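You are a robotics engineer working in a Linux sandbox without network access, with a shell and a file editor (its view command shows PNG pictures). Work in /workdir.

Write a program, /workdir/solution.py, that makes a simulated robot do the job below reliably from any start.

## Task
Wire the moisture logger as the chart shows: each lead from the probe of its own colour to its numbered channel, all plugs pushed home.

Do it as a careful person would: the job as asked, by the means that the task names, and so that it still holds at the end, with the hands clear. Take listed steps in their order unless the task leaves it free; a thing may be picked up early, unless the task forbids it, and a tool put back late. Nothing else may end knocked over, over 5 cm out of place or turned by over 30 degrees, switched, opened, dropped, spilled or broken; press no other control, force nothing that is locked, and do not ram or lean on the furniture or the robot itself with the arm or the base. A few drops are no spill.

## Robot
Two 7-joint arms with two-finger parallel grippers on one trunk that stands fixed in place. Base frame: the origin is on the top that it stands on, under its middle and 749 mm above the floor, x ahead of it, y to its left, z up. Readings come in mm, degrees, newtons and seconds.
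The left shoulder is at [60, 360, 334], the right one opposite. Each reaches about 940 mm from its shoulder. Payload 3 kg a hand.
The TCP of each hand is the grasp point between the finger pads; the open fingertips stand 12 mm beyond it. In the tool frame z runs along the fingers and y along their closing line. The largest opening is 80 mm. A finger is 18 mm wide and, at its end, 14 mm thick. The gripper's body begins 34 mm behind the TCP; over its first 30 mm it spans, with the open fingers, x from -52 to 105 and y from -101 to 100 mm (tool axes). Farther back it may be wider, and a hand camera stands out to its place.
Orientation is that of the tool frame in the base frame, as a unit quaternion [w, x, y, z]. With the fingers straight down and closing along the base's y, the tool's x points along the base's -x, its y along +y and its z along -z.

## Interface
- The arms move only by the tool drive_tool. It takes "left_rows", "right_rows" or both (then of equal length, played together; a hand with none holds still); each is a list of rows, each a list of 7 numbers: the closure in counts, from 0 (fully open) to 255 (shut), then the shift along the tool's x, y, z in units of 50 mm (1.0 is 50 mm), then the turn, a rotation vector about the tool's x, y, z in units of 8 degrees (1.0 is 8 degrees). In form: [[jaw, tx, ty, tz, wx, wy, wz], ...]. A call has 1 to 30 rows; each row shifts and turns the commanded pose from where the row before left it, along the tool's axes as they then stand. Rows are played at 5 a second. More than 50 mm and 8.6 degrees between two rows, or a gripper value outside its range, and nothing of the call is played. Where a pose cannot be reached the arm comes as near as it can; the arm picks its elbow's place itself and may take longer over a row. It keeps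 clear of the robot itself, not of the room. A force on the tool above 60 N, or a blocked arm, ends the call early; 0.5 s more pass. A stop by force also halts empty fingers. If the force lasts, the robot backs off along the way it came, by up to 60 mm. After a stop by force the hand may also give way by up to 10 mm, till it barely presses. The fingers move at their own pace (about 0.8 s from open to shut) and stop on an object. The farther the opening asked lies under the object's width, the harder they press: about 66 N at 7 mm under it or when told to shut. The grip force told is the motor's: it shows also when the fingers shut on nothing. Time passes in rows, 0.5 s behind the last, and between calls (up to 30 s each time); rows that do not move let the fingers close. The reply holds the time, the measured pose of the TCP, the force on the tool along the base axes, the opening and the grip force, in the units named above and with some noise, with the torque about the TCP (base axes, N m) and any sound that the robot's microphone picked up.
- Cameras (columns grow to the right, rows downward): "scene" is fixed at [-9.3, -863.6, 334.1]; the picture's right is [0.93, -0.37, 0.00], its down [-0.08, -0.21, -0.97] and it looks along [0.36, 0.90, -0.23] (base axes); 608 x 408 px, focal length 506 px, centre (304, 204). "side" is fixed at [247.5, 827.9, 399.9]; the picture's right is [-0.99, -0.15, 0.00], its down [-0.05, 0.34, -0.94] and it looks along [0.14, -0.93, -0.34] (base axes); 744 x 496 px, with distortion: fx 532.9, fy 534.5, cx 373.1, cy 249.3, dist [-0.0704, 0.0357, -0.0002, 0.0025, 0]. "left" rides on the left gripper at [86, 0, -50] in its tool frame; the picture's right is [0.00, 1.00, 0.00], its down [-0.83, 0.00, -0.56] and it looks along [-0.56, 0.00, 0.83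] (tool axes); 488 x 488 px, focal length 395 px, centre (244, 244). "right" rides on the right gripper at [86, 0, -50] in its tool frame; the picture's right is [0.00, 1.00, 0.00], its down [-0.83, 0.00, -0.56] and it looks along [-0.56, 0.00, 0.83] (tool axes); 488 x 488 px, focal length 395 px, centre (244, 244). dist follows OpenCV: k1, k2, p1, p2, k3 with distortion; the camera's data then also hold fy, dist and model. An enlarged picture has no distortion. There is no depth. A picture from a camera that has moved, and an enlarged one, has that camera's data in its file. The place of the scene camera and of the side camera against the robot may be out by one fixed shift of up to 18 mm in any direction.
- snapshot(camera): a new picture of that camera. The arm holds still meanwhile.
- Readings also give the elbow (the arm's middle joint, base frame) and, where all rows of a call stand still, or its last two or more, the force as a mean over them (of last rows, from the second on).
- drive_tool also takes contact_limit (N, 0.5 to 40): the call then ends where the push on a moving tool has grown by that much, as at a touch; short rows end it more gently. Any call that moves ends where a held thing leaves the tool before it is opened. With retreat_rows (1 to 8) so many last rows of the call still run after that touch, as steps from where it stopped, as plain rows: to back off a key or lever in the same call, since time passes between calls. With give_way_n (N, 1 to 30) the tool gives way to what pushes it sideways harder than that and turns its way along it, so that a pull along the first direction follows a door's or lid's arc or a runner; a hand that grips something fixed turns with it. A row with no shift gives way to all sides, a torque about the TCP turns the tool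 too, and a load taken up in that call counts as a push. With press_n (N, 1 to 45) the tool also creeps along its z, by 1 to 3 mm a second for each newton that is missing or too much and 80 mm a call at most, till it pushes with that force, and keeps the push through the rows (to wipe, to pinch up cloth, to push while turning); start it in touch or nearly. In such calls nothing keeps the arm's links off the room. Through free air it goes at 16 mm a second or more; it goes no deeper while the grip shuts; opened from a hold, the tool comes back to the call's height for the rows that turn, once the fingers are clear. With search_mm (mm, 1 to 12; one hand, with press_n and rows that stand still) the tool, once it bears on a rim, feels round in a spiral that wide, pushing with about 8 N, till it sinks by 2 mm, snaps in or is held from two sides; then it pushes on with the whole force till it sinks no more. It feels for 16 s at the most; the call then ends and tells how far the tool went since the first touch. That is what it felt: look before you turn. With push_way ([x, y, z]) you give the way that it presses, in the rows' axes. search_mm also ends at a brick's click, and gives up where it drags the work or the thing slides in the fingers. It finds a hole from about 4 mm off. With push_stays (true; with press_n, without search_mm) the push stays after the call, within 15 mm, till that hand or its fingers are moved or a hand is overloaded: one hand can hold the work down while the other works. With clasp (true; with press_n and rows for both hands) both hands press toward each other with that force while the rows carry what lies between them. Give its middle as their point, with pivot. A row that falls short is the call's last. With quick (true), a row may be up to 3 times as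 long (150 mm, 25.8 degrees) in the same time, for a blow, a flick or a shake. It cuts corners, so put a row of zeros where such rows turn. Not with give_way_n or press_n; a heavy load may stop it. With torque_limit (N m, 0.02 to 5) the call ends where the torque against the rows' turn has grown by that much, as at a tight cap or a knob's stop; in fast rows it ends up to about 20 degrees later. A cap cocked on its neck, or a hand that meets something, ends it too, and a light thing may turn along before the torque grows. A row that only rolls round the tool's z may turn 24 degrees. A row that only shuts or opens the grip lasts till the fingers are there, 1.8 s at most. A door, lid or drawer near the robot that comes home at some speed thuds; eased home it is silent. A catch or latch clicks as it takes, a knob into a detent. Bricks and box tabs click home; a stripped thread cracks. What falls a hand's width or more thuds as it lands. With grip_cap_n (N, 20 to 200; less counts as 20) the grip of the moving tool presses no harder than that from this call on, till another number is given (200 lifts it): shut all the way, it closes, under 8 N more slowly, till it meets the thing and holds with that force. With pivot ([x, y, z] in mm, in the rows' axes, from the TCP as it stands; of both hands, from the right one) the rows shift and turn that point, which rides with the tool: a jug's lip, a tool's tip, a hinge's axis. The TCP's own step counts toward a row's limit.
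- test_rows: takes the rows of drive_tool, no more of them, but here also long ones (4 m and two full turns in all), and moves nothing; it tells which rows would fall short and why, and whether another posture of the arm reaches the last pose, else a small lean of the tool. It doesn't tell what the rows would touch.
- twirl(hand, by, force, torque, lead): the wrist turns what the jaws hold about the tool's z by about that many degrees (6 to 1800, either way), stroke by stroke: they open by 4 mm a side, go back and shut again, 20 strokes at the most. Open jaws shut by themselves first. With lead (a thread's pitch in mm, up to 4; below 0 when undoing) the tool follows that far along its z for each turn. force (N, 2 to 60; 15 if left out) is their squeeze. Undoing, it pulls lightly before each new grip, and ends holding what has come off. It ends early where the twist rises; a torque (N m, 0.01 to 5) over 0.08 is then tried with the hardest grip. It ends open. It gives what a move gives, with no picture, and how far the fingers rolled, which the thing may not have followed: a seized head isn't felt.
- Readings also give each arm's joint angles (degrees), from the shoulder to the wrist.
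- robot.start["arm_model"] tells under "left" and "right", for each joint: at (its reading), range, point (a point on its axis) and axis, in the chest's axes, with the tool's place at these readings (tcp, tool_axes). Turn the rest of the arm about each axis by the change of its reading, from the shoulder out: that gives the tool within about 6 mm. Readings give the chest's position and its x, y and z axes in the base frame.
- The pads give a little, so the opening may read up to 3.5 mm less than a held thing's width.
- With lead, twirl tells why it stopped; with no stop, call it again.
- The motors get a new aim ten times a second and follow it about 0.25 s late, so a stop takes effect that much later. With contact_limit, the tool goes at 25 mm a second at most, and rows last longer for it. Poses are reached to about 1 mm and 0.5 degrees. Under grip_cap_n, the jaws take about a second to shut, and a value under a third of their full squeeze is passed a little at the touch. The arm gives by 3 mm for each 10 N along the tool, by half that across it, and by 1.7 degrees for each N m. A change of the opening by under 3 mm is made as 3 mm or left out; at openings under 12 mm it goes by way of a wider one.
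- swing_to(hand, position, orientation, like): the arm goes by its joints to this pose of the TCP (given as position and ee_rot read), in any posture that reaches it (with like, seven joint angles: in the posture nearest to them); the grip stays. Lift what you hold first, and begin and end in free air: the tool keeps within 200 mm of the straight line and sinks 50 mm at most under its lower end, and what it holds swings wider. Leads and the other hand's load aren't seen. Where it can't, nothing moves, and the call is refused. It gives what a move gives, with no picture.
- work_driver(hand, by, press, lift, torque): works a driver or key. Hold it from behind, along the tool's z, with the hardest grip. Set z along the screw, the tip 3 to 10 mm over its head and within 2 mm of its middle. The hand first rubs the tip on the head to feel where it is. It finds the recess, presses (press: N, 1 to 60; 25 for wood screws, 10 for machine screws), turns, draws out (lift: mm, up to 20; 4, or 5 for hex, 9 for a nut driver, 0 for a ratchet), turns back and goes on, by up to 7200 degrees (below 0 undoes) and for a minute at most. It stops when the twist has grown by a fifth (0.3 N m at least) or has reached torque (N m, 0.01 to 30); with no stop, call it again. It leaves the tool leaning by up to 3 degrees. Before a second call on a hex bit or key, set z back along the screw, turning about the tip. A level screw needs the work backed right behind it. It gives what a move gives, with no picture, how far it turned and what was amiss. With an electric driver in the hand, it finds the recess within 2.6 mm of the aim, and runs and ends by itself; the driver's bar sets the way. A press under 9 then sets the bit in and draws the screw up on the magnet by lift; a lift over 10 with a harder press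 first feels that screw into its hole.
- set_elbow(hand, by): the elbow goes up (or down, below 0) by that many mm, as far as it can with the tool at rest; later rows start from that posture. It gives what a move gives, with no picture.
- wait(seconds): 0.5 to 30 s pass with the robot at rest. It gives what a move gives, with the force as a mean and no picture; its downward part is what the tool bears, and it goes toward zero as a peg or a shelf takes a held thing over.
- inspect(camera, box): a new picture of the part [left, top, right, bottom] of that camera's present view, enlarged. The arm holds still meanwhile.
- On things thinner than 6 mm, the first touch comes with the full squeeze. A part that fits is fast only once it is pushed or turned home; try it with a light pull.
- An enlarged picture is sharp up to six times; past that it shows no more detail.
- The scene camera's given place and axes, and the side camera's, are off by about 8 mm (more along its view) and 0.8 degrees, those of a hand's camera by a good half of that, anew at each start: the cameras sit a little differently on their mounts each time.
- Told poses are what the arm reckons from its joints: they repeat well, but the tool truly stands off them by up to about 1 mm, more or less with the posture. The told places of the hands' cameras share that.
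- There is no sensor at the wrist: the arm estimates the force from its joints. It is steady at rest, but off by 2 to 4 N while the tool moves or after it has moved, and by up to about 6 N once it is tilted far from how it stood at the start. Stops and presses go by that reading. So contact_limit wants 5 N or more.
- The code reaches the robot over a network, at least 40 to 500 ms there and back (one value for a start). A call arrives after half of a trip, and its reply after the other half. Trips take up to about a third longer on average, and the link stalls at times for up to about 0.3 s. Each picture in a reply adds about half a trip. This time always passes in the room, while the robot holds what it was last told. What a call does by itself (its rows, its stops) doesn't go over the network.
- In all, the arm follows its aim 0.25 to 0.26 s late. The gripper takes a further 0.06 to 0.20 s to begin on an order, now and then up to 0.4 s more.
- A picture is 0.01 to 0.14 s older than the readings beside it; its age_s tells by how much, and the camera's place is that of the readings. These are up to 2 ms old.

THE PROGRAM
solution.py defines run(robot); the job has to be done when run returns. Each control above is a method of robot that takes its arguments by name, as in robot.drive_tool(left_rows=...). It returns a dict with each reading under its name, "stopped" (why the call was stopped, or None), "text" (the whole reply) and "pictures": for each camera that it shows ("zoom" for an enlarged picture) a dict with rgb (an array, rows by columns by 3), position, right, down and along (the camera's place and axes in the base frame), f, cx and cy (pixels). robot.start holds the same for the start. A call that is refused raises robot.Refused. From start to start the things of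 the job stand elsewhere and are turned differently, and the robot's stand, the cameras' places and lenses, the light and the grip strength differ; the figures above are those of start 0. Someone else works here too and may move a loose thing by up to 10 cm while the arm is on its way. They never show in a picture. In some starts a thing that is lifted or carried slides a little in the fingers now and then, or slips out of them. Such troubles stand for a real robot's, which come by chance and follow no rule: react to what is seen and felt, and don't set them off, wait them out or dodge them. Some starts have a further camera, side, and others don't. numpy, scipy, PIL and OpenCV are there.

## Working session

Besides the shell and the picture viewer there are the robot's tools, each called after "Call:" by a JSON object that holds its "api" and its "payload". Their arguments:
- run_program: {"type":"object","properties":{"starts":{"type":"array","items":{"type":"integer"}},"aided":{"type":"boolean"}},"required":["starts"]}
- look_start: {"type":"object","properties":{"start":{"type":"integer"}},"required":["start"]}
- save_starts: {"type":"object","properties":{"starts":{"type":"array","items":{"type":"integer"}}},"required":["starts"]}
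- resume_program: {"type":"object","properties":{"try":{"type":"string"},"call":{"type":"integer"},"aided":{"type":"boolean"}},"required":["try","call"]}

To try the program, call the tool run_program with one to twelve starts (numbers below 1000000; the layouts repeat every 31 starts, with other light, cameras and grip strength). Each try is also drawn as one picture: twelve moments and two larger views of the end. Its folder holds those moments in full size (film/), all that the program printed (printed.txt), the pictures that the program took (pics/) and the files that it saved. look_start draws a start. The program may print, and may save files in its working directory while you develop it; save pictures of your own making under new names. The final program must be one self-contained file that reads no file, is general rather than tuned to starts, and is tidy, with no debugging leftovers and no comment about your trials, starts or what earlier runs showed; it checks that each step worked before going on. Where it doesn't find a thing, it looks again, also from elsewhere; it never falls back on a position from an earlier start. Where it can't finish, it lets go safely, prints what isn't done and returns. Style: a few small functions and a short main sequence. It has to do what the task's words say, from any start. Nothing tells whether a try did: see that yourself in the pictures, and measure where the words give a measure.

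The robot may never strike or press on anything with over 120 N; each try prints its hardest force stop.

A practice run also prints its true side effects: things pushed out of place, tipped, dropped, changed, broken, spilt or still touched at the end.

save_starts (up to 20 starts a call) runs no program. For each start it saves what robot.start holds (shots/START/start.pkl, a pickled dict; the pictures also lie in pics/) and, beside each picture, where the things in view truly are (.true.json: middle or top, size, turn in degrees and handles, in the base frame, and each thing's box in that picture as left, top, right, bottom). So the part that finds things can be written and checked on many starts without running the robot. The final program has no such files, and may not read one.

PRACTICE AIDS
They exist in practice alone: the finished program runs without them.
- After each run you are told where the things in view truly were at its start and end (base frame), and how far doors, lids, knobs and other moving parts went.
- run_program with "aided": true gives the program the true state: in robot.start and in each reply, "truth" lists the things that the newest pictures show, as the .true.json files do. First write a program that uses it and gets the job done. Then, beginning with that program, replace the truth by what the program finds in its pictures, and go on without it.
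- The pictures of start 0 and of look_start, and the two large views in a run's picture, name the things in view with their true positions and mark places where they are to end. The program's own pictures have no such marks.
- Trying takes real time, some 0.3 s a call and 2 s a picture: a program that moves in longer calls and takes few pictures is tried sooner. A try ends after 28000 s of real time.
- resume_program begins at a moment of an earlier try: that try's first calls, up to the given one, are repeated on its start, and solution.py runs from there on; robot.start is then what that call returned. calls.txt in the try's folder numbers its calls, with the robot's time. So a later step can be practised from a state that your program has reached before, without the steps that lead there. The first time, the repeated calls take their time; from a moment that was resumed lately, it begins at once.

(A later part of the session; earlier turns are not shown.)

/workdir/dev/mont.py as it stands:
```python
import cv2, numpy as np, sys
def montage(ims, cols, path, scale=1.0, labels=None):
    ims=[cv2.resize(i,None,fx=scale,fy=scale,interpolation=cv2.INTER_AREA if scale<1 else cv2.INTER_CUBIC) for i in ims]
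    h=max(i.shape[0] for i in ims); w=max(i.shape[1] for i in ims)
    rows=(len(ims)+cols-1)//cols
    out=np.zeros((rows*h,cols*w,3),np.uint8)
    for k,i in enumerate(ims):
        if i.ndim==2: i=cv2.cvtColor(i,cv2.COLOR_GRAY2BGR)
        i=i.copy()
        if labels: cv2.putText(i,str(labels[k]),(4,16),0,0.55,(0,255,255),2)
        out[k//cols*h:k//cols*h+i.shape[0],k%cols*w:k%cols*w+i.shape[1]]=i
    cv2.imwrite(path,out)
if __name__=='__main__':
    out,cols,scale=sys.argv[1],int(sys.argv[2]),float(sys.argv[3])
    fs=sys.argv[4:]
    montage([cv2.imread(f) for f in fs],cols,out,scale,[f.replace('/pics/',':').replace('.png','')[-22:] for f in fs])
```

View /workdir/v/a.png

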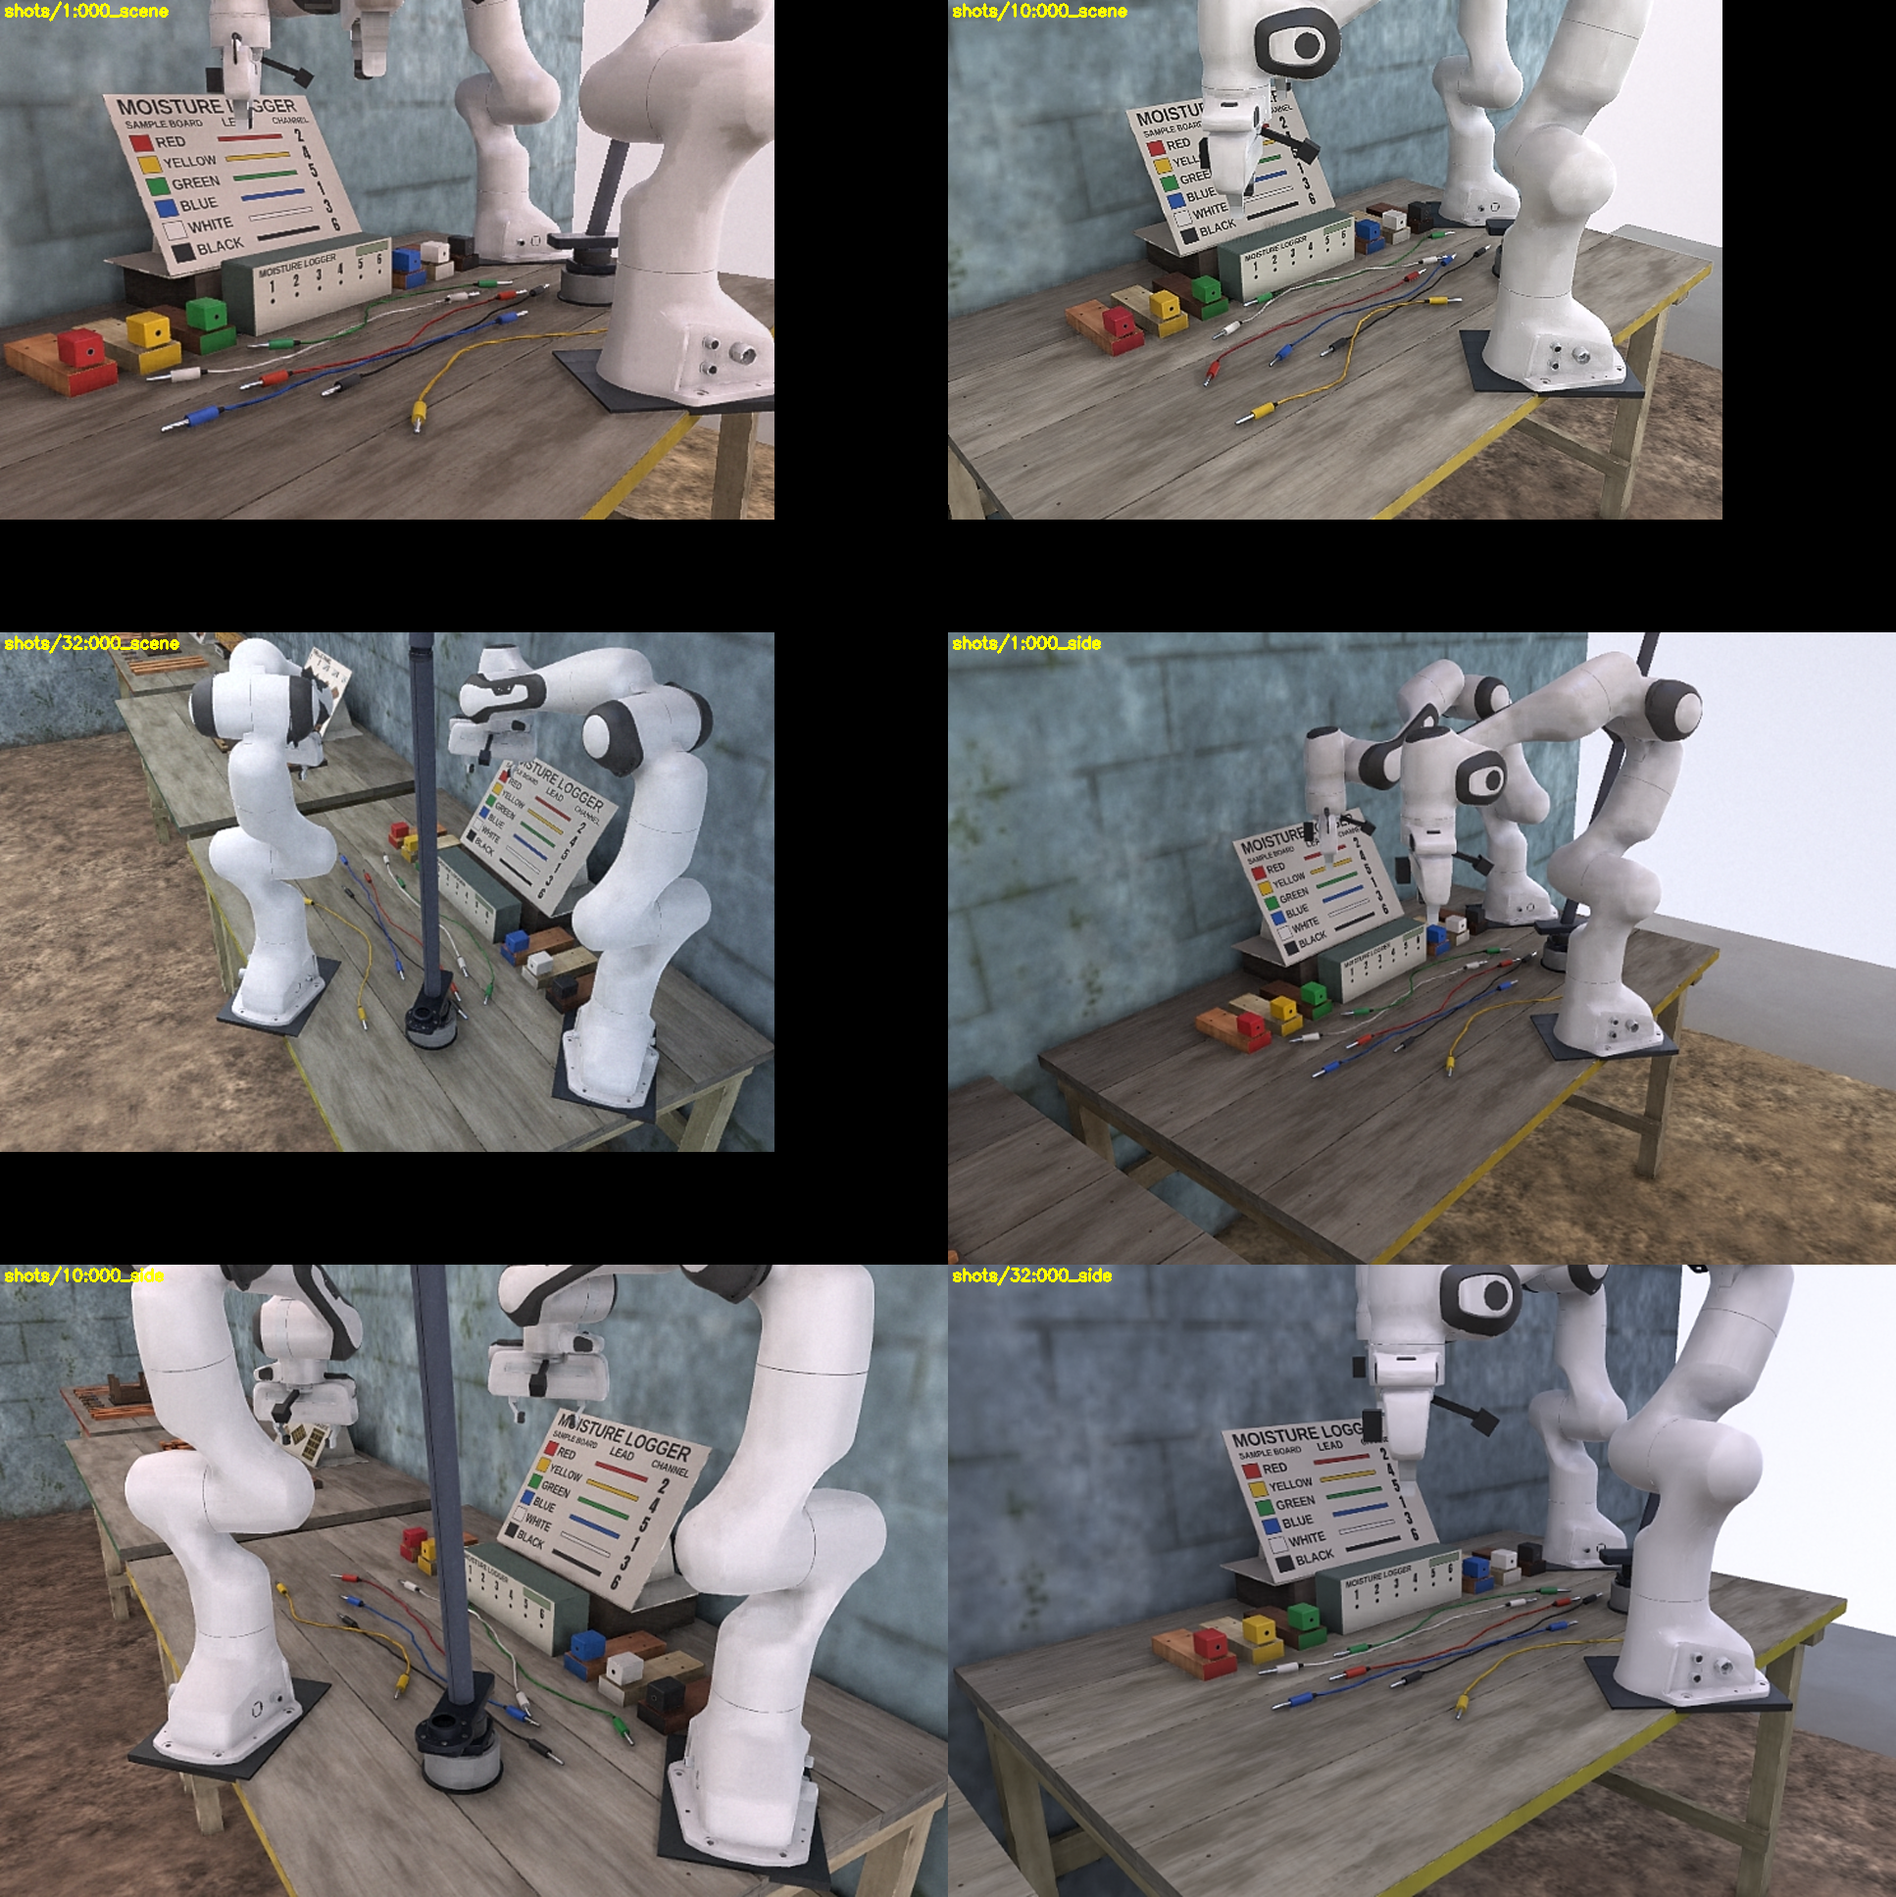

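View /workdir/v/b.png

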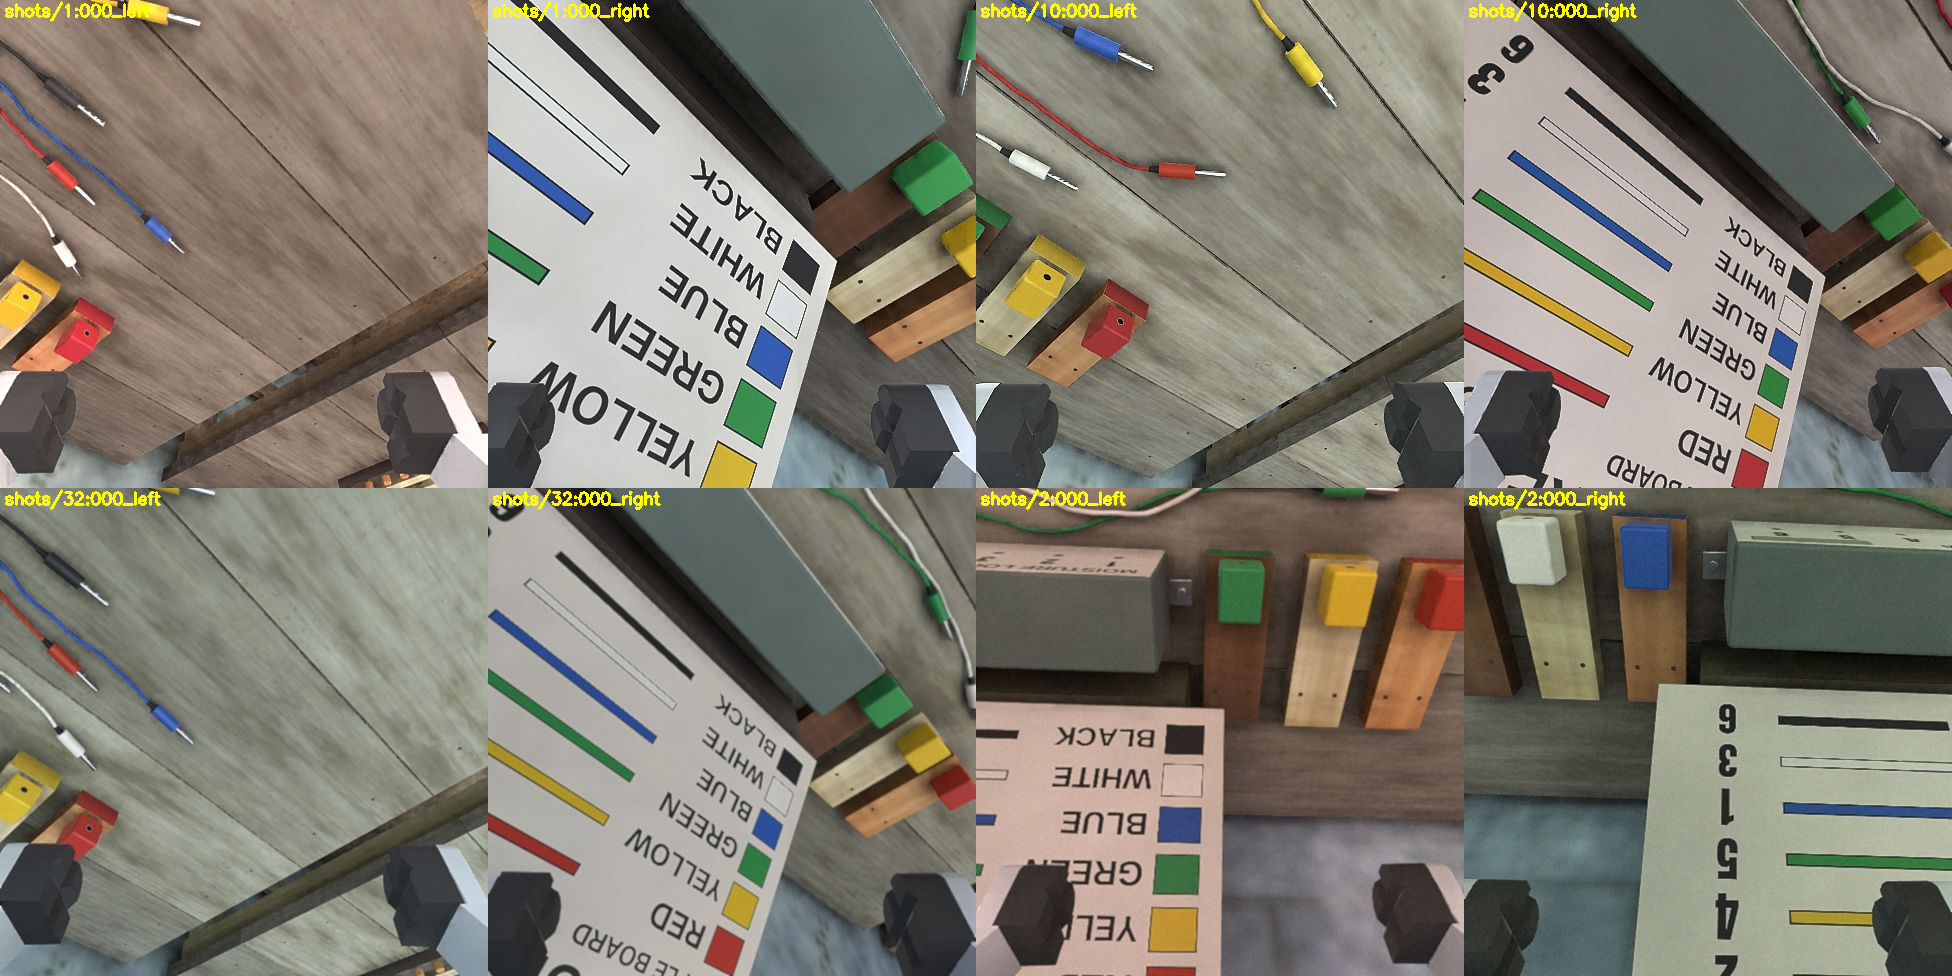

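```bash
cd /workdir; cat > dev/base.py <<'E'
import numpy as np, cv2, pickle, time
from scipy.spatial.transform import Rotation as Rot

def tool_rot(yaw, pitch=0.0):
    """yaw: heading of tool -x; pitch>0: fingers lean toward heading."""
    return (Rot.from_euler('z', yaw, degrees=True) * Rot.from_euler('y', 180 - pitch, degrees=True)).as_matrix()

class Arm:
    def __init__(s, robot, hand):
        s.robot, s.hand = robot, hand
        s.jaw = 0
        s.read(robot.start)
        s.cp, s.cR = s.p.copy(), s.R.copy()
    def read(s, r):
        s.last = r
        s.p = np.array(r[s.hand + '_position'], float)
        w, x, y, z = r[s.hand + '_ee_rot']
        s.R = Rot.from_quat([x, y, z, w]).as_matrix()
        return r
    def rows(s, p, R, step=40., turn=8., p0=None, R0=None):
        p0 = s.cp if p0 is None else p0; R0 = s.cR if R0 is None else R0
        p = np.array(p, float)
        rv = Rot.from_matrix(R0.T @ R).as_rotvec()
        n = max(1, int(np.ceil(max(np.linalg.norm(p - p0) / step, np.degrees(np.linalg.norm(rv)) / turn))))
        out = []
        for i in range(n):
            Ri = R0 @ Rot.from_rotvec(rv * i / n).as_matrix()
            out.append([s.jaw, *(Ri.T @ (p - p0) / n / 50), *(np.degrees(rv) / n / 8)])
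        return [[float(v) for v in r] for r in out]
    def go(s, p, R, step=40., **kw):
        rows = s.rows(p, R, step)
        for i in range(0, len(rows), 30):
            r = s.read(s.robot.drive_tool(**{s.hand + '_rows': rows[i:i + 30]}, **kw))
            if r['stopped']: print('STOP', r['stopped'], r['text']); break
        s.cp, s.cR = np.array(p, float), R
        print(s.hand, 't', r['t'], 'err', np.round(s.p - s.cp, 2), np.round(np.degrees(Rot.from_matrix(s.cR.T @ s.R).as_rotvec()), 2), 'q', r[s.hand + '_joint angles'], 'F', r[s.hand+'_ft_force'], list(r['pictures']))
        return r
E
cat dev/base.py > solution.py; cat >> solution.py <<'E'
LOG=[]
def snap(robot, cam, box=None):
    t=time.time()
    r = robot.snapshot(camera=cam) if box is None else robot.inspect(camera=cam, box=box)
    LOG.append(r); print('pic', len(LOG)-1, cam, box, r['t'], {k:(v['rgb'].shape, v['f'], v['cx'], v['cy']) for k,v in r['pictures'].items()}, round(time.time()-t,1))
    return r
def run(robot):
    L, R = Arm(robot,'left'), Arm(robot,'right')
    t=time.time()
    r=R.go([330,-250,380], tool_rot(0,-30)); print(r['text'], time.time()-t); print({k:v for k,v in r.items() if k not in('pictures','text')})
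    r=snap(robot,'right'); print(r['text'])
    L.go([330,250,380], tool_rot(0,-30))
    snap(robot,'left')
    r=snap(robot,'left',[0,0,244,244]); print(r['text'])
    L.go([380,20,160], tool_rot(0,10))
    snap(robot,'left'); snap(robot,'left',[122,122,366,366]); 
    L.go([440,60,90], tool_rot(10,15))
    snap(robot,'left'); snap(robot,'left',[122,200,366,444]); snap(robot,'side',[150,150,450,350]); snap(robot,'scene',[280,130,490,270])
    L.go([380,300,160], tool_rot(10,10))
    snap(robot,'left'); snap(robot,'left',[122,122,366,366])
    R.go([440,-280,160], tool_rot(10,10))
    snap(robot,'right'); snap(robot,'right',[122,122,366,366])
    R.go([357,-330,70], tool_rot(-82,0))
    snap(robot,'right'); snap(robot,'right',[162,100,326,264])
    R.go([357,-330,150], tool_rot(-82,0))
    R.go([357,-200,200], tool_rot(0,0))
    L.go([357,150,250], tool_rot(-90,50))
    snap(robot,'left'); snap(robot,'left',[122,122,366,366])
    pickle.dump(LOG,open('log.pkl','wb'))
E
```

```text
(no output)
```

Call:
{"api": "run_program", "payload": {"starts": [0], "aided": true}}

```text
start 0: the program crashed; ended at 3 s after 2 calls; force stops 0; side effects: none; picture: runs/003_start0/film.png
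truly, at the start (base frame, mm): red lead middle [427.0, -109.0, -6.0]; red plug middle [367.0, 151.0, -2.0], turned -161.0 degrees; red plug middle [438.0, -373.0, -2.0], turned -9.0 degrees; yellow lead middle [198.0, -20.0, -6.0]; yellow plug middle [170.0, 243.0, -2.0], turned -171.0 degrees; yellow plug middle [249.0, -283.0, -2.0], turned 11.0 degrees; green lead middle [435.0, 76.0, -6.0]; green plug middle [367.0, 328.0, -2.0], turned -151.0 degrees; green plug middle [497.0, -183.0, -2.0], turned 17.0 degrees; blue lead middle [318.0, -96.0, -6.0]; blue plug middle [282.0, 169.0, -2.0], turned -172.0 degrees; blue plug middle [357.0, -361.0, -2.0], turned 8.0 degrees; white lead middle [352.0, -72.0, -4.0]; white plug middle [322.0, 176.0, -2.0], turned -24.0 degrees; white plug middle [429.0, -319.0, -2.0], turned -179.0 degrees; black lead middle [247.0, 12.0, -6.0]
truly, at the end (base frame, mm): red lead middle [427.0, -109.0, -6.0]; red plug middle [367.0, 151.0, -2.0], turned -161.0 degrees; red plug middle [438.0, -373.0, -2.0], turned -9.0 degrees; yellow lead middle [198.0, -20.0, -6.0]; yellow plug middle [170.0, 243.0, -2.0], turned -171.0 degrees; yellow plug middle [249.0, -283.0, -2.0], turned 11.0 degrees; green lead middle [435.0, 76.0, -6.0]; green plug middle [367.0, 328.0, -2.0], turned -151.0 degrees; green plug middle [497.0, -183.0, -2.0], turned 17.0 degrees; blue lead middle [318.0, -96.0, -6.0]; blue plug middle [282.0, 169.0, -2.0], turned -172.0 degrees; blue plug middle [357.0, -361.0, -2.0], turned 8.0 degrees; white lead middle [352.0, -72.0, -4.0]; white plug middle [322.0, 176.0, -2.0], turned -24.0 degrees; white plug middle [429.0, -319.0, -2.0], turned -179.0 degrees; black lead middle [247.0, 12.0, -6.0]
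176.0, 209.0, -2.0], [176.0, 209.0, -2.0], [243.0, -248.0, -2.0]], 'top_z': -2.0}, {'name': 'yellow plug', 'centre': [170.0, 243.0, -2.0], 'size': [14.0, 14.0, 74.0], 'yaw': -171.0, 'tilt': 90, 'foot_top_z': [-10.0, 6.0]}, {'name': 'yellow plug', 'centre': [249.0, -283.0, -2.0], 'size': [14.0, 14.0, 74.0], 'yaw': 11.0, 'tilt': 90, 'foot_top_z': [-10.0, 6.0]}, {'name': 'green lead', 'centre': [435.0, 76.0, -6.0], 'corners': [[487.0, -149.0, -2.0], [385.0, 298.0, -2.0], [385.0, 298.0, -2.0], [487.0, -149.0, -2.0]], 'top_z': -2.0}, {'name': 'green plug', 'centre': [367.0, 328.0, -2.0], 'size': [14.0, 14.0, 74.0], 'yaw': -151.0, 'tilt': 90, 'foot_top_z': [-11.0, 7.0]}, {'name': 'green plug', 'centre': [497.0, -183.0, -2.0], 'size': [14.0, 14.0, 74.0], 'yaw': 17.0, 'tilt': 90, 'foot_top_z': [-10.0, 6.0]}, {'name': 'blue lead', 'centre': [318.0, -96.0, -6.0], 'corners': [[352.0, -327.0, -2.0], [286.0, 135.0, -2.0], [286.0, 135.0, -2.0], [352.0, -327.0, -2.0]], 'top_z': -2.0}, {'name': 'blue plug', 'centre': [282.0, 169.0, -2.0], 'size': [14.0, 14.0, 74.0], 'yaw': -172.0, 'tilt': 90, 'foot_top_z': [-10.0, 6.0]}, {'name': 'blue plug', 'centre': [357.0, -361.0, -2.0], 'size': [14.0, 14.0, 74.0], 'yaw': 8.0, 'tilt': 90, 'foot_top_z': [-10.0, 6.0]}, {'name': 'white lead', 'centre': [352.0, -72.0, -4.0], 'corners': [[429.0, -284.0, -2.0], [308.0, 144.0, -2.0], [306.0, 140.0, -3.0], [429.0, -284.0, -2.0]], 'top_z': -1.0}, {'name': 'white plug', 'centre': [322.0, 176.0, -2.0], 'size': [14.0, 14.0, 74.0], 'yaw': -24.0, 'tilt': 90, 'foot_top_z': [-11.0, 8.0]}, {'name': 'white plug', 'centre': [429.0, -319.0, -2.0], 'size': [14.0, 14.0, 74.0], 'yaw': -179.0, 'tilt': 90, 'foot_top_z': [-11.0, 8.0]}, {'name': 'black lead', 'centre': [247.0, 12.0, -6.0], 'corners': [[230.0, 244.0, -2.0], [230.0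, 244.0, -2.0], [262.0, -221.0, -2.0], [262.0, -221.0, -2.0]], 'top_z': -2.0}]}
Traceback (most recent call last):
  File "solution.py", line 48, in run
    r=snap(robot,'right'); print(r['text'])
  File "solution.py", line 42, in snap
    LOG.append(r); print('pic', len(LOG)-1, cam, box, r['t'], {k:(v['rgb'].shape, v['f'], v['cx'], v['cy']) for k,v in r['pictures'].items()}, round(time.time()-t,1))
                                                      ~^^^^^
KeyError: 't'
```

```bash
cd /workdir; ls -R runs/003_start0 | head -30; cut -c1-600 runs/003_start0/printed.txt | head -30; cat runs/003_start0/calls.txt | cut -c1-300; sed -i "s/cam, box, r\['t'\],/cam, box, list(r),/; s/; print({k:v for k,v in r.items() if k not in('pictures','text')})//" solution.py; sed -i "s/^def run(robot):/def run(robot):\n    import sys; sys.stdout=open('out.txt','w',buffering=1)/" solution.py
```

```text
runs/003_start0:
calls.txt
film
film.png
pics
printed.txt
solution.py

runs/003_start0/film:
00_0s.png
01_0s.png
02_0s.png
03_0s.png
04_0s.png
05_0s.png
06_3s.png
07_3s.png
08_3s.png
09_3s.png
10_3s.png
11_3s.png

runs/003_start0/pics:
000_left.json
000_left.png
000_right.json
000_right.png
000_scene.json
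000_scene.png
000_side.json
right t 2.5 err [-0.8  0.2 -0.3] [-0.17 -0.45  0.19] q [13.9, -28.9, 1.9, 138.1, 8.7, 99.2, 14.8] F [-0.7, -0.4, -1.2] []
t: 2.5
left_position: [495.0, 262.2, 306.7]
left_ee_rot: [0.0, 0.0, 1.0, 0.0]
left_ft_force: [0.2, -0.4, 1.0]
left_torque: [0.03, -0.02, -0.05]
left_grip_width: 80.0
left_grip_force: 0.0
left_joint angles: [6.9, -15.9, 5.6, 139.9, 1.8, 56.0, 11.2]
left_elbow: [51.9, 352.8, 659.9]
right_position: [329.2, -249.8, 379.7]
right_ee_rot: [-0.255, 0.002, 0.967, 0.001]
right_ft_force: [-0.7, -0.4, -1.2]
right_torque: [-0.02, 0.12, -0.08]
right_grip_width: 80.0
right_grip_force: 0.1
right_joint angles: [13.9, -28.9, 1.9, 138.1, 8.7, 99.2, 14.8]
right_elbow: [-18.9, -376.8, 651.0]
right joints allow a turn about the tool's z of: [180.0, -300.0]
chest position: [0.2, -0.2, 334.1]
chest axes: [[1.0, 0.0, 0.0], [0.0, 1.0, 0.0], [0.0, 0.0, 1.0]] 1.0922389030456543
{'stopped': None, 't': 2.5, 'left_position': [495.0, 262.2, 306.7], 'left_ee_rot': [0.0, 0.0, 1.0, 0.0], 'left_ft_force': [0.2, -0.4, 1.0], 'left_torque': [0.03, -0.02, -0.05], 'left_grip_width': 80.0, 'left_grip_force': 0.0, 'left_joint angles': [6.9, -15.9, 5.6, 139.9, 1.8, 56.0, 11.2], 'left_elbow': [51.9, 352.8, 659.9], 'right_position': [329.2, -249.8, 379.7], 'right_ee_rot': [-0.255, 0.002, 0.967, 0.001], 'right_ft_force': [-0.7, -0.4, -1.2], 'right_torque': [-0.02, 0.12, -0.08], 'right_grip_width': 80.0, 'right_grip_force': 0.1, 'right_joint angles': [13.9, -28.9, 1.9, 138.1, 8.7, 99.2,
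Traceback (most recent call last):
  File "solution.py", line 48, in run
    r=snap(robot,'right'); print(r['text'])
  File "solution.py", line 42, in snap
1 2.5 s drive_tool
2 2.6 s snapshot
```

Call:
{"api": "run_program", "payload": {"starts": [0], "aided": true}}

```text
start 0: the program ran to its end; ended at 25 s after 27 calls; force stops 0; side effects: none; picture: runs/004_start0/film.png
truly, at the start (base frame, mm): red lead middle [427.0, -109.0, -6.0]; red plug middle [367.0, 151.0, -2.0], turned -161.0 degrees; red plug middle [438.0, -373.0, -2.0], turned -9.0 degrees; yellow lead middle [198.0, -20.0, -6.0]; yellow plug middle [170.0, 243.0, -2.0], turned -171.0 degrees; yellow plug middle [249.0, -283.0, -2.0], turned 11.0 degrees; green lead middle [435.0, 76.0, -6.0]; green plug middle [367.0, 328.0, -2.0], turned -151.0 degrees; green plug middle [497.0, -183.0, -2.0], turned 17.0 degrees; blue lead middle [318.0, -96.0, -6.0]; blue plug middle [282.0, 169.0, -2.0], turned -172.0 degrees; blue plug middle [357.0, -361.0, -2.0], turned 8.0 degrees; white lead middle [352.0, -72.0, -4.0]; white plug middle [322.0, 176.0, -2.0], turned -24.0 degrees; white plug middle [429.0, -319.0, -2.0], turned -179.0 degrees; black lead middle [247.0, 12.0, -6.0]
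truly, at the end (base frame, mm): red lead middle [427.0, -109.0, -6.0]; red plug middle [367.0, 151.0, -2.0], turned -161.0 degrees; red plug middle [438.0, -373.0, -2.0], turned -9.0 degrees; yellow lead middle [198.0, -20.0, -6.0]; yellow plug middle [170.0, 243.0, -2.0], turned -171.0 degrees; yellow plug middle [249.0, -283.0, -2.0], turned 11.0 degrees; green lead middle [435.0, 76.0, -6.0]; green plug middle [367.0, 328.0, -2.0], turned -151.0 degrees; green plug middle [497.0, -183.0, -2.0], turned 17.0 degrees; blue lead middle [318.0, -96.0, -6.0]; blue plug middle [282.0, 169.0, -2.0], turned -172.0 degrees; blue plug middle [357.0, -361.0, -2.0], turned 8.0 degrees; white lead middle [352.0, -72.0, -4.0]; white plug middle [322.0, 176.0, -2.0], turned -24.0 degrees; white plug middle [429.0, -319.0, -2.0], turned -179.0 degrees; black lead middle [247.0, 12.0, -6.0]
```

```bash
cd /workdir; ls runs/004_start0 runs/004_start0/pics; cut -c1-400 runs/004_start0/out.txt | grep -v '^left_\|^right_'; python3 dev/mont.py v/a.png 4 1 $(ls runs/004_start0/pics/*.png | tail -n +5)
```

```text
runs/004_start0:
calls.txt
film
film.png
log.pkl
out.txt
pics
printed.txt
solution.py

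runs/004_start0/pics:
000_left.json
000_left.png
000_right.json
000_right.png
000_scene.json
000_scene.png
000_side.json
000_side.png
002_right.json
002_right.png
004_left.json
004_left.png
005_zoom.json
005_zoom.png
008_left.json
008_left.png
009_zoom.json
009_zoom.png
011_left.json
011_left.png
012_zoom.json
012_zoom.png
013_zoom.json
013_zoom.png
014_zoom.json
014_zoom.png
016_left.json
016_left.png
018_zoom.json
018_zoom.png
020_right.json
020_right.png
021_zoom.json
021_zoom.png
024_right.json
024_right.png
025_zoom.json
025_zoom.png
030_left.json
030_left.png
031_zoom.json
031_zoom.png
right t 2.6 err [-0.7 -0.1  0. ] [ 0.03 -0.09 -0.11] q [14.0, -28.5, 1.9, 137.8, 8.6, 99.7, 14.4] F [-0.6, -0.3, -1.4] []
t: 2.6
right joints allow a turn about the tool's z of: [180.0, -300.0]
chest position: [0.1, -0.2, 334.1]
chest axes: [[1.0, -0.0002, 0.0], [0.0002, 1.0, 0.0], [0.0, 0.0, 1.0]] 1.0833749771118164
pic 0 right None ['stopped', 'text', 'taken', 'truth', 'pictures'] {'right': ((488, 488, 3), 395.1, 244.0, 244.0)} 0.4
taken
left t 4.5 err [-0.9  0.   0.4] [ 0.  -0.2  0. ] q [10.0, -28.7, 5.3, 137.8, 9.5, 99.9, 13.2] F [1.4, 0.4, 2.5] []
pic 1 left None ['stopped', 'text', 'taken', 'truth', 'pictures'] {'left': ((488, 488, 3), 395.1, 244.0, 244.0)} 0.4
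pic 2 left [0, 0, 244, 244] ['stopped', 'text', '2.00 times; it has an f, cx and cy of its own', 'truth', 'pictures'] {'zoom': ((488, 488, 3), 790.2, 488.0, 488.0)} 0.3
2.00 times; it has an f, cx and cy of its own
left t 7.4 err [-0.3 -0.1 -0.6] [-0.35  0.13 -0.08] q [11.6, 2.7, 35.0, 147.3, -21.1, 25.4, 65.3] F [-0.1, 1.4, 3.6] []
pic 3 left None ['stopped', 'text', 'taken', 'truth', 'pictures'] {'left': ((488, 488, 3), 395.1, 244.0, 244.0)} 0.4
pic 4 left [122, 122, 366, 366] ['stopped', 'text', '2.00 times; it has an f, cx and cy of its own', 'truth', 'pictures'] {'zoom': ((488, 488, 3), 790.2, 244.0, 244.0)} 0.3
left t 9.2 err [-0.2 -0.1 -1. ] [-0.19  0.1   0.08] q [15.6, 17.0, 19.3, 141.4, -55.1, 19.5, 95.5] F [-0.7, 0.7, 0.8] []
pic 5 left None ['stopped', 'text', 'taken', 'truth', 'pictures'] {'left': ((488, 488, 3), 395.1, 244.0, 244.0)} 0.3
pic 6 left [122, 200, 366, 444] ['stopped', 'text', '2.00 times; it has an f, cx and cy of its own', 'truth', 'pictures'] {'zoom': ((488, 488, 3), 790.2, 244.0, 88.0)} 0.3
pic 7 side [150, 150, 450, 350] ['stopped', 'text', '2.45 times; it has an f, cx and cy of its own', 'truth', 'pictures'] {'zoom': ((500, 744, 3), 1304.0, 555.3, 248.3)} 0.6
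pic 8 scene [280, 130, 490, 270] ['stopped', 'text', '2.90 times; it has an f, cx and cy of its own', 'truth', 'pictures'] {'zoom': ((408, 608, 3), 1463.8, 69.5, 215.6)} 0.3
left t 12.4 err [-0.6  0.3 -0.4] [ 0.29  0.   -0.05] q [26.3, -22.0, -23.1, 173.8, -33.0, 19.7, 44.5] F [0.3, -0.2, 2.7] []
pic 9 left None ['stopped', 'text', 'taken', 'truth', 'pictures'] {'left': ((488, 488, 3), 395.1, 244.0, 244.0)} 0.4
pic 10 left [122, 122, 366, 366] ['stopped', 'text', '2.00 times; it has an f, cx and cy of its own', 'truth', 'pictures'] {'zoom': ((488, 488, 3), 790.2, 244.0, 244.0)} 0.3
right t 15.0 err [0.  0.2 0.5] [ 0.05  0.1  -0.14] q [10.5, -10.2, 1.6, 164.5, -0.7, 15.7, 2.5] F [-0.9, -0.5, -0.6] []
pic 11 right None ['stopped', 'text', 'taken', 'truth', 'pictures'] {'right': ((488, 488, 3), 395.1, 244.0, 244.0)} 0.3
pic 12 right [122, 122, 366, 366] ['stopped', 'text', '2.00 times; it has an f, cx and cy of its own', 'truth', 'pictures'] {'zoom': ((488, 488, 3), 790.2, 244.0, 244.0)} 0.3
right t 18.5 err [-0.6  0.   0.2] [0.16 0.01 0.13] q [-8.5, 0.4, 14.0, 173.0, -0.5, 6.8, 88.2] F [-1.0, -0.6, 0.5] []
pic 13 right None ['stopped', 'text', 'taken', 'truth', 'pictures'] {'right': ((488, 488, 3), 395.1, 244.0, 244.0)} 0.5
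pic 14 right [162, 100, 326, 264] ['stopped', 'text', '2.98 times; it has an f, cx and cy of its own', 'truth', 'pictures'] {'zoom': ((488, 488, 3), 1175.7, 244.0, 428.5)} 0.4
right t 20.2 err [-0.3  0.6  0. ] [ 0.16  0.01 -0.11] q [-14.7, -23.7, 27.3, 173.4, 21.8, 29.9, 73.3] F [-1.2, -1.5, -1.7] []
right t 23.1 err [-0.2  0.1  0.1] [ 0.11 -0.23  0.23] q [10.1, -25.7, 21.2, 165.5, 14.1, 39.4, 18.5] F [-0.6, -1.2, -0.5] []
left t 24.3 err [ 18.9 125.9 -75.8] [-42.24  24.37 -73.42] q [50.3, -33.4, -55.2, 173.7, -61.4, 22.3, 47.9] F [0.4, 1.4, 2.4] []
pic 15 left None ['stopped', 'text', 'taken', 'truth', 'pictures'] {'left': ((488, 488, 3), 395.1, 244.0, 244.0)} 0.5
pic 16 left [122, 122, 366, 366] ['stopped', 'text', '2.00 times; it has an f, cx and cy of its own', 'truth', 'pictures'] {'zoom': ((488, 488, 3), 790.2, 244.0, 244.0)} 0.4
```

View /workdir/v/a.png

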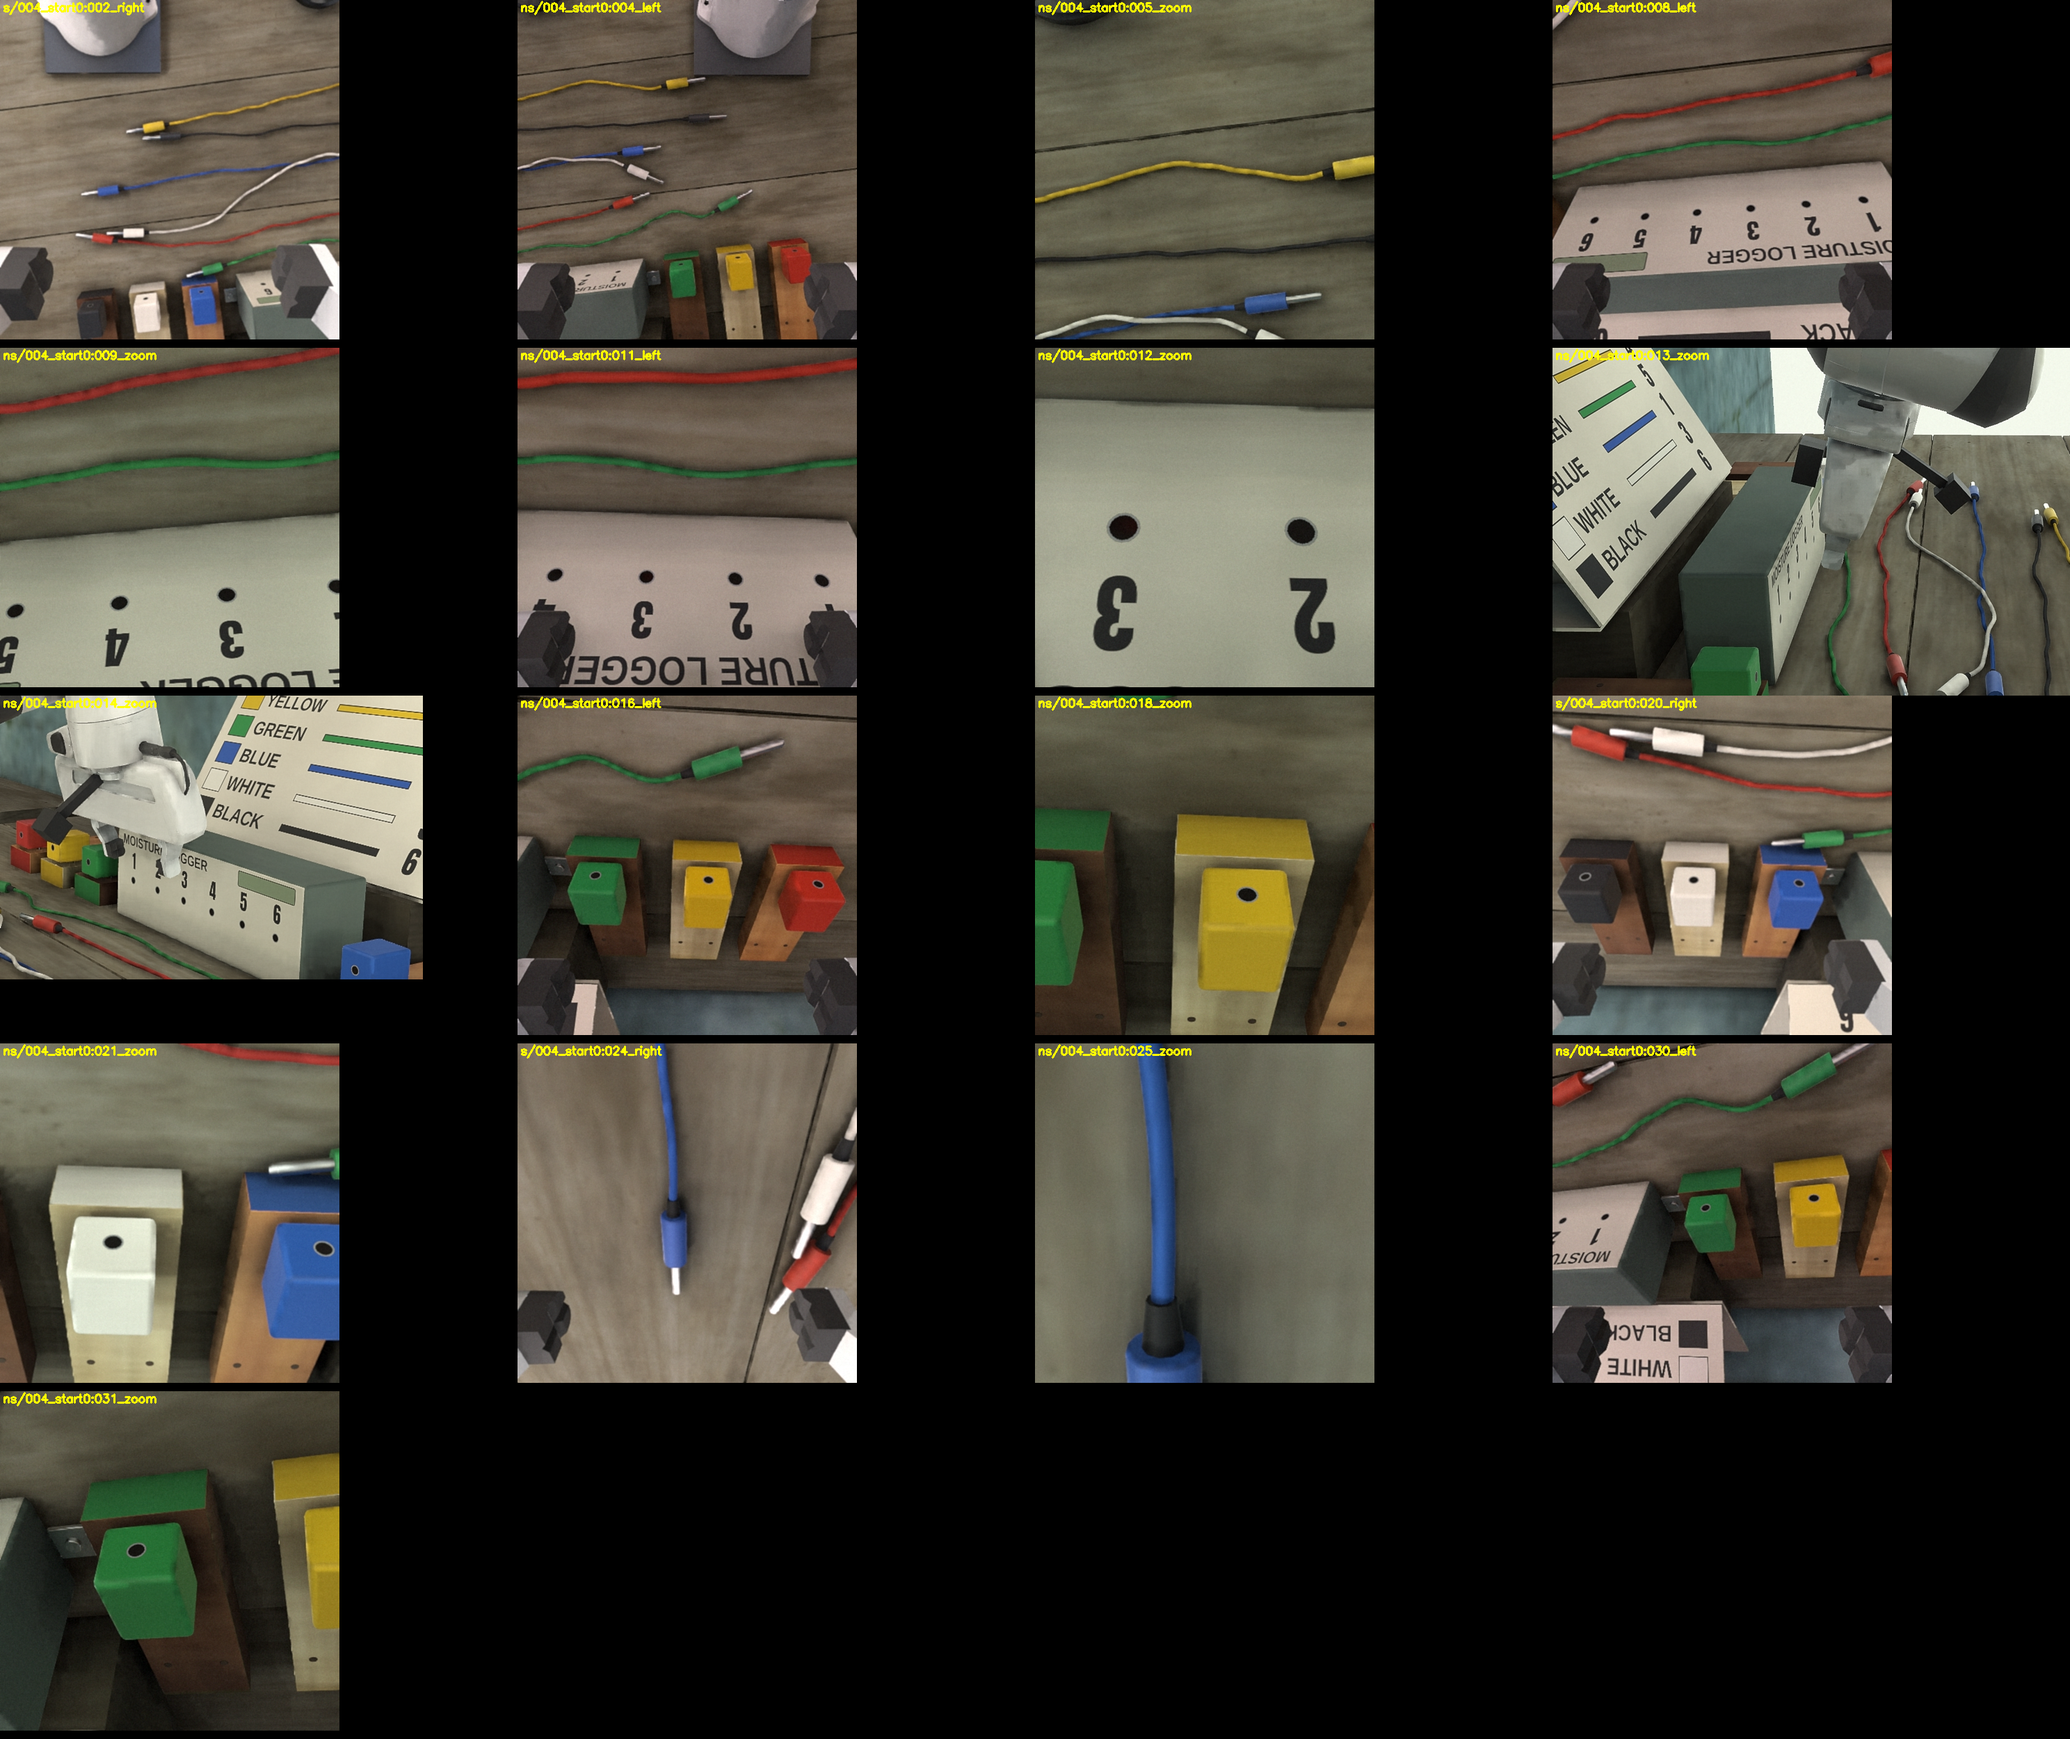

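```bash
cd /workdir; cat runs/004_start0/calls.txt | tail -8
```

```text
20 18.5 s drive_tool
21 18.6 s snapshot
22 18.9 s inspect
23 20.2 s drive_tool
24 23.1 s drive_tool
25 24.3 s drive_tool
26 24.5 s snapshot
27 24.7 s inspect
```

```bash
cd /workdir; python3 dev/mont.py v/a.png 2 1.3 runs/004_start0/pics/01{3,4}_zoom.png; cat > dev/m1.py <<'E'
import pickle, numpy as np, cv2
np.set_printoptions(precision=1, suppress=True)
L=pickle.load(open('runs/004_start0/log.pkl','rb'))
P=[list(r['pictures'].values())[0] for r in L]
def ray(c,u,v):
    d=c['along']+c['right']*(u-c['cx'])/c['f']+c['down']*(v-c['cy'])/c['f']; return d/np.linalg.norm(d)
def tri(obs):
    A=0;b=0
    for c,(u,v) in obs:
        d=ray(c,u,v);M=np.eye(3)-np.outer(d,d);A=A+M;b=b+M@c['position']
    return np.linalg.solve(A,b)
def holes(c):
    g=c['rgb'].max(2); n,lab,st,ce=cv2.connectedComponentsWithStats((g<45).astype(np.uint8))
    out=[]
    for i in range(1,n):
        if st[i,4]>30 and st[i,4]>0.65*st[i,2]*st[i,3] and st[i,2]<60 and st[i,3]<60: out.append((*(ce[i]+.5),st[i,2],st[i,3]))
    return np.array(sorted(out))
if __name__=='__main__':
  for i in [3,5,6,9,11,15]: print(i,holes(P[i]))
E
python3 dev/m1.py
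```

```text
3 [[ 60.5 316.6   9.    8. ]
 [133.  311.4  10.    8. ]
 [207.9 305.5  10.    7. ]
 [284.9 299.7  10.    8. ]
 [364.7 293.6  11.    8. ]
 [447.  287.5  12.    7. ]
 [468.6 418.   48.   53. ]]
5 [[ 53.9 326.6  20.   17. ]
 [185.4 329.4  19.   16. ]
 [299.9 239.8  25.    3. ]
 [313.2 332.2  18.   16. ]
 [327.1 240.7  28.    3. ]
 [437.7 334.8  19.   16. ]
 [448.5 373.2  11.    9. ]]
6 [[127.3 258.6  40.   35. ]
 [382.7 264.   39.   34. ]]
9 [[112.2 258.6  12.    7. ]
 [274.5 265.   11.    8. ]
 [432.5 271.3  11.    8. ]]
11 [[ 47.1 260.5  10.    5. ]
 [111.7 418.8  28.    2. ]
 [203.1 265.1  10.    6. ]
 [354.7 269.8   9.    6. ]]
15 [[220.  236.6  10.    7. ]
 [375.9 222.5  12.    7. ]]
```

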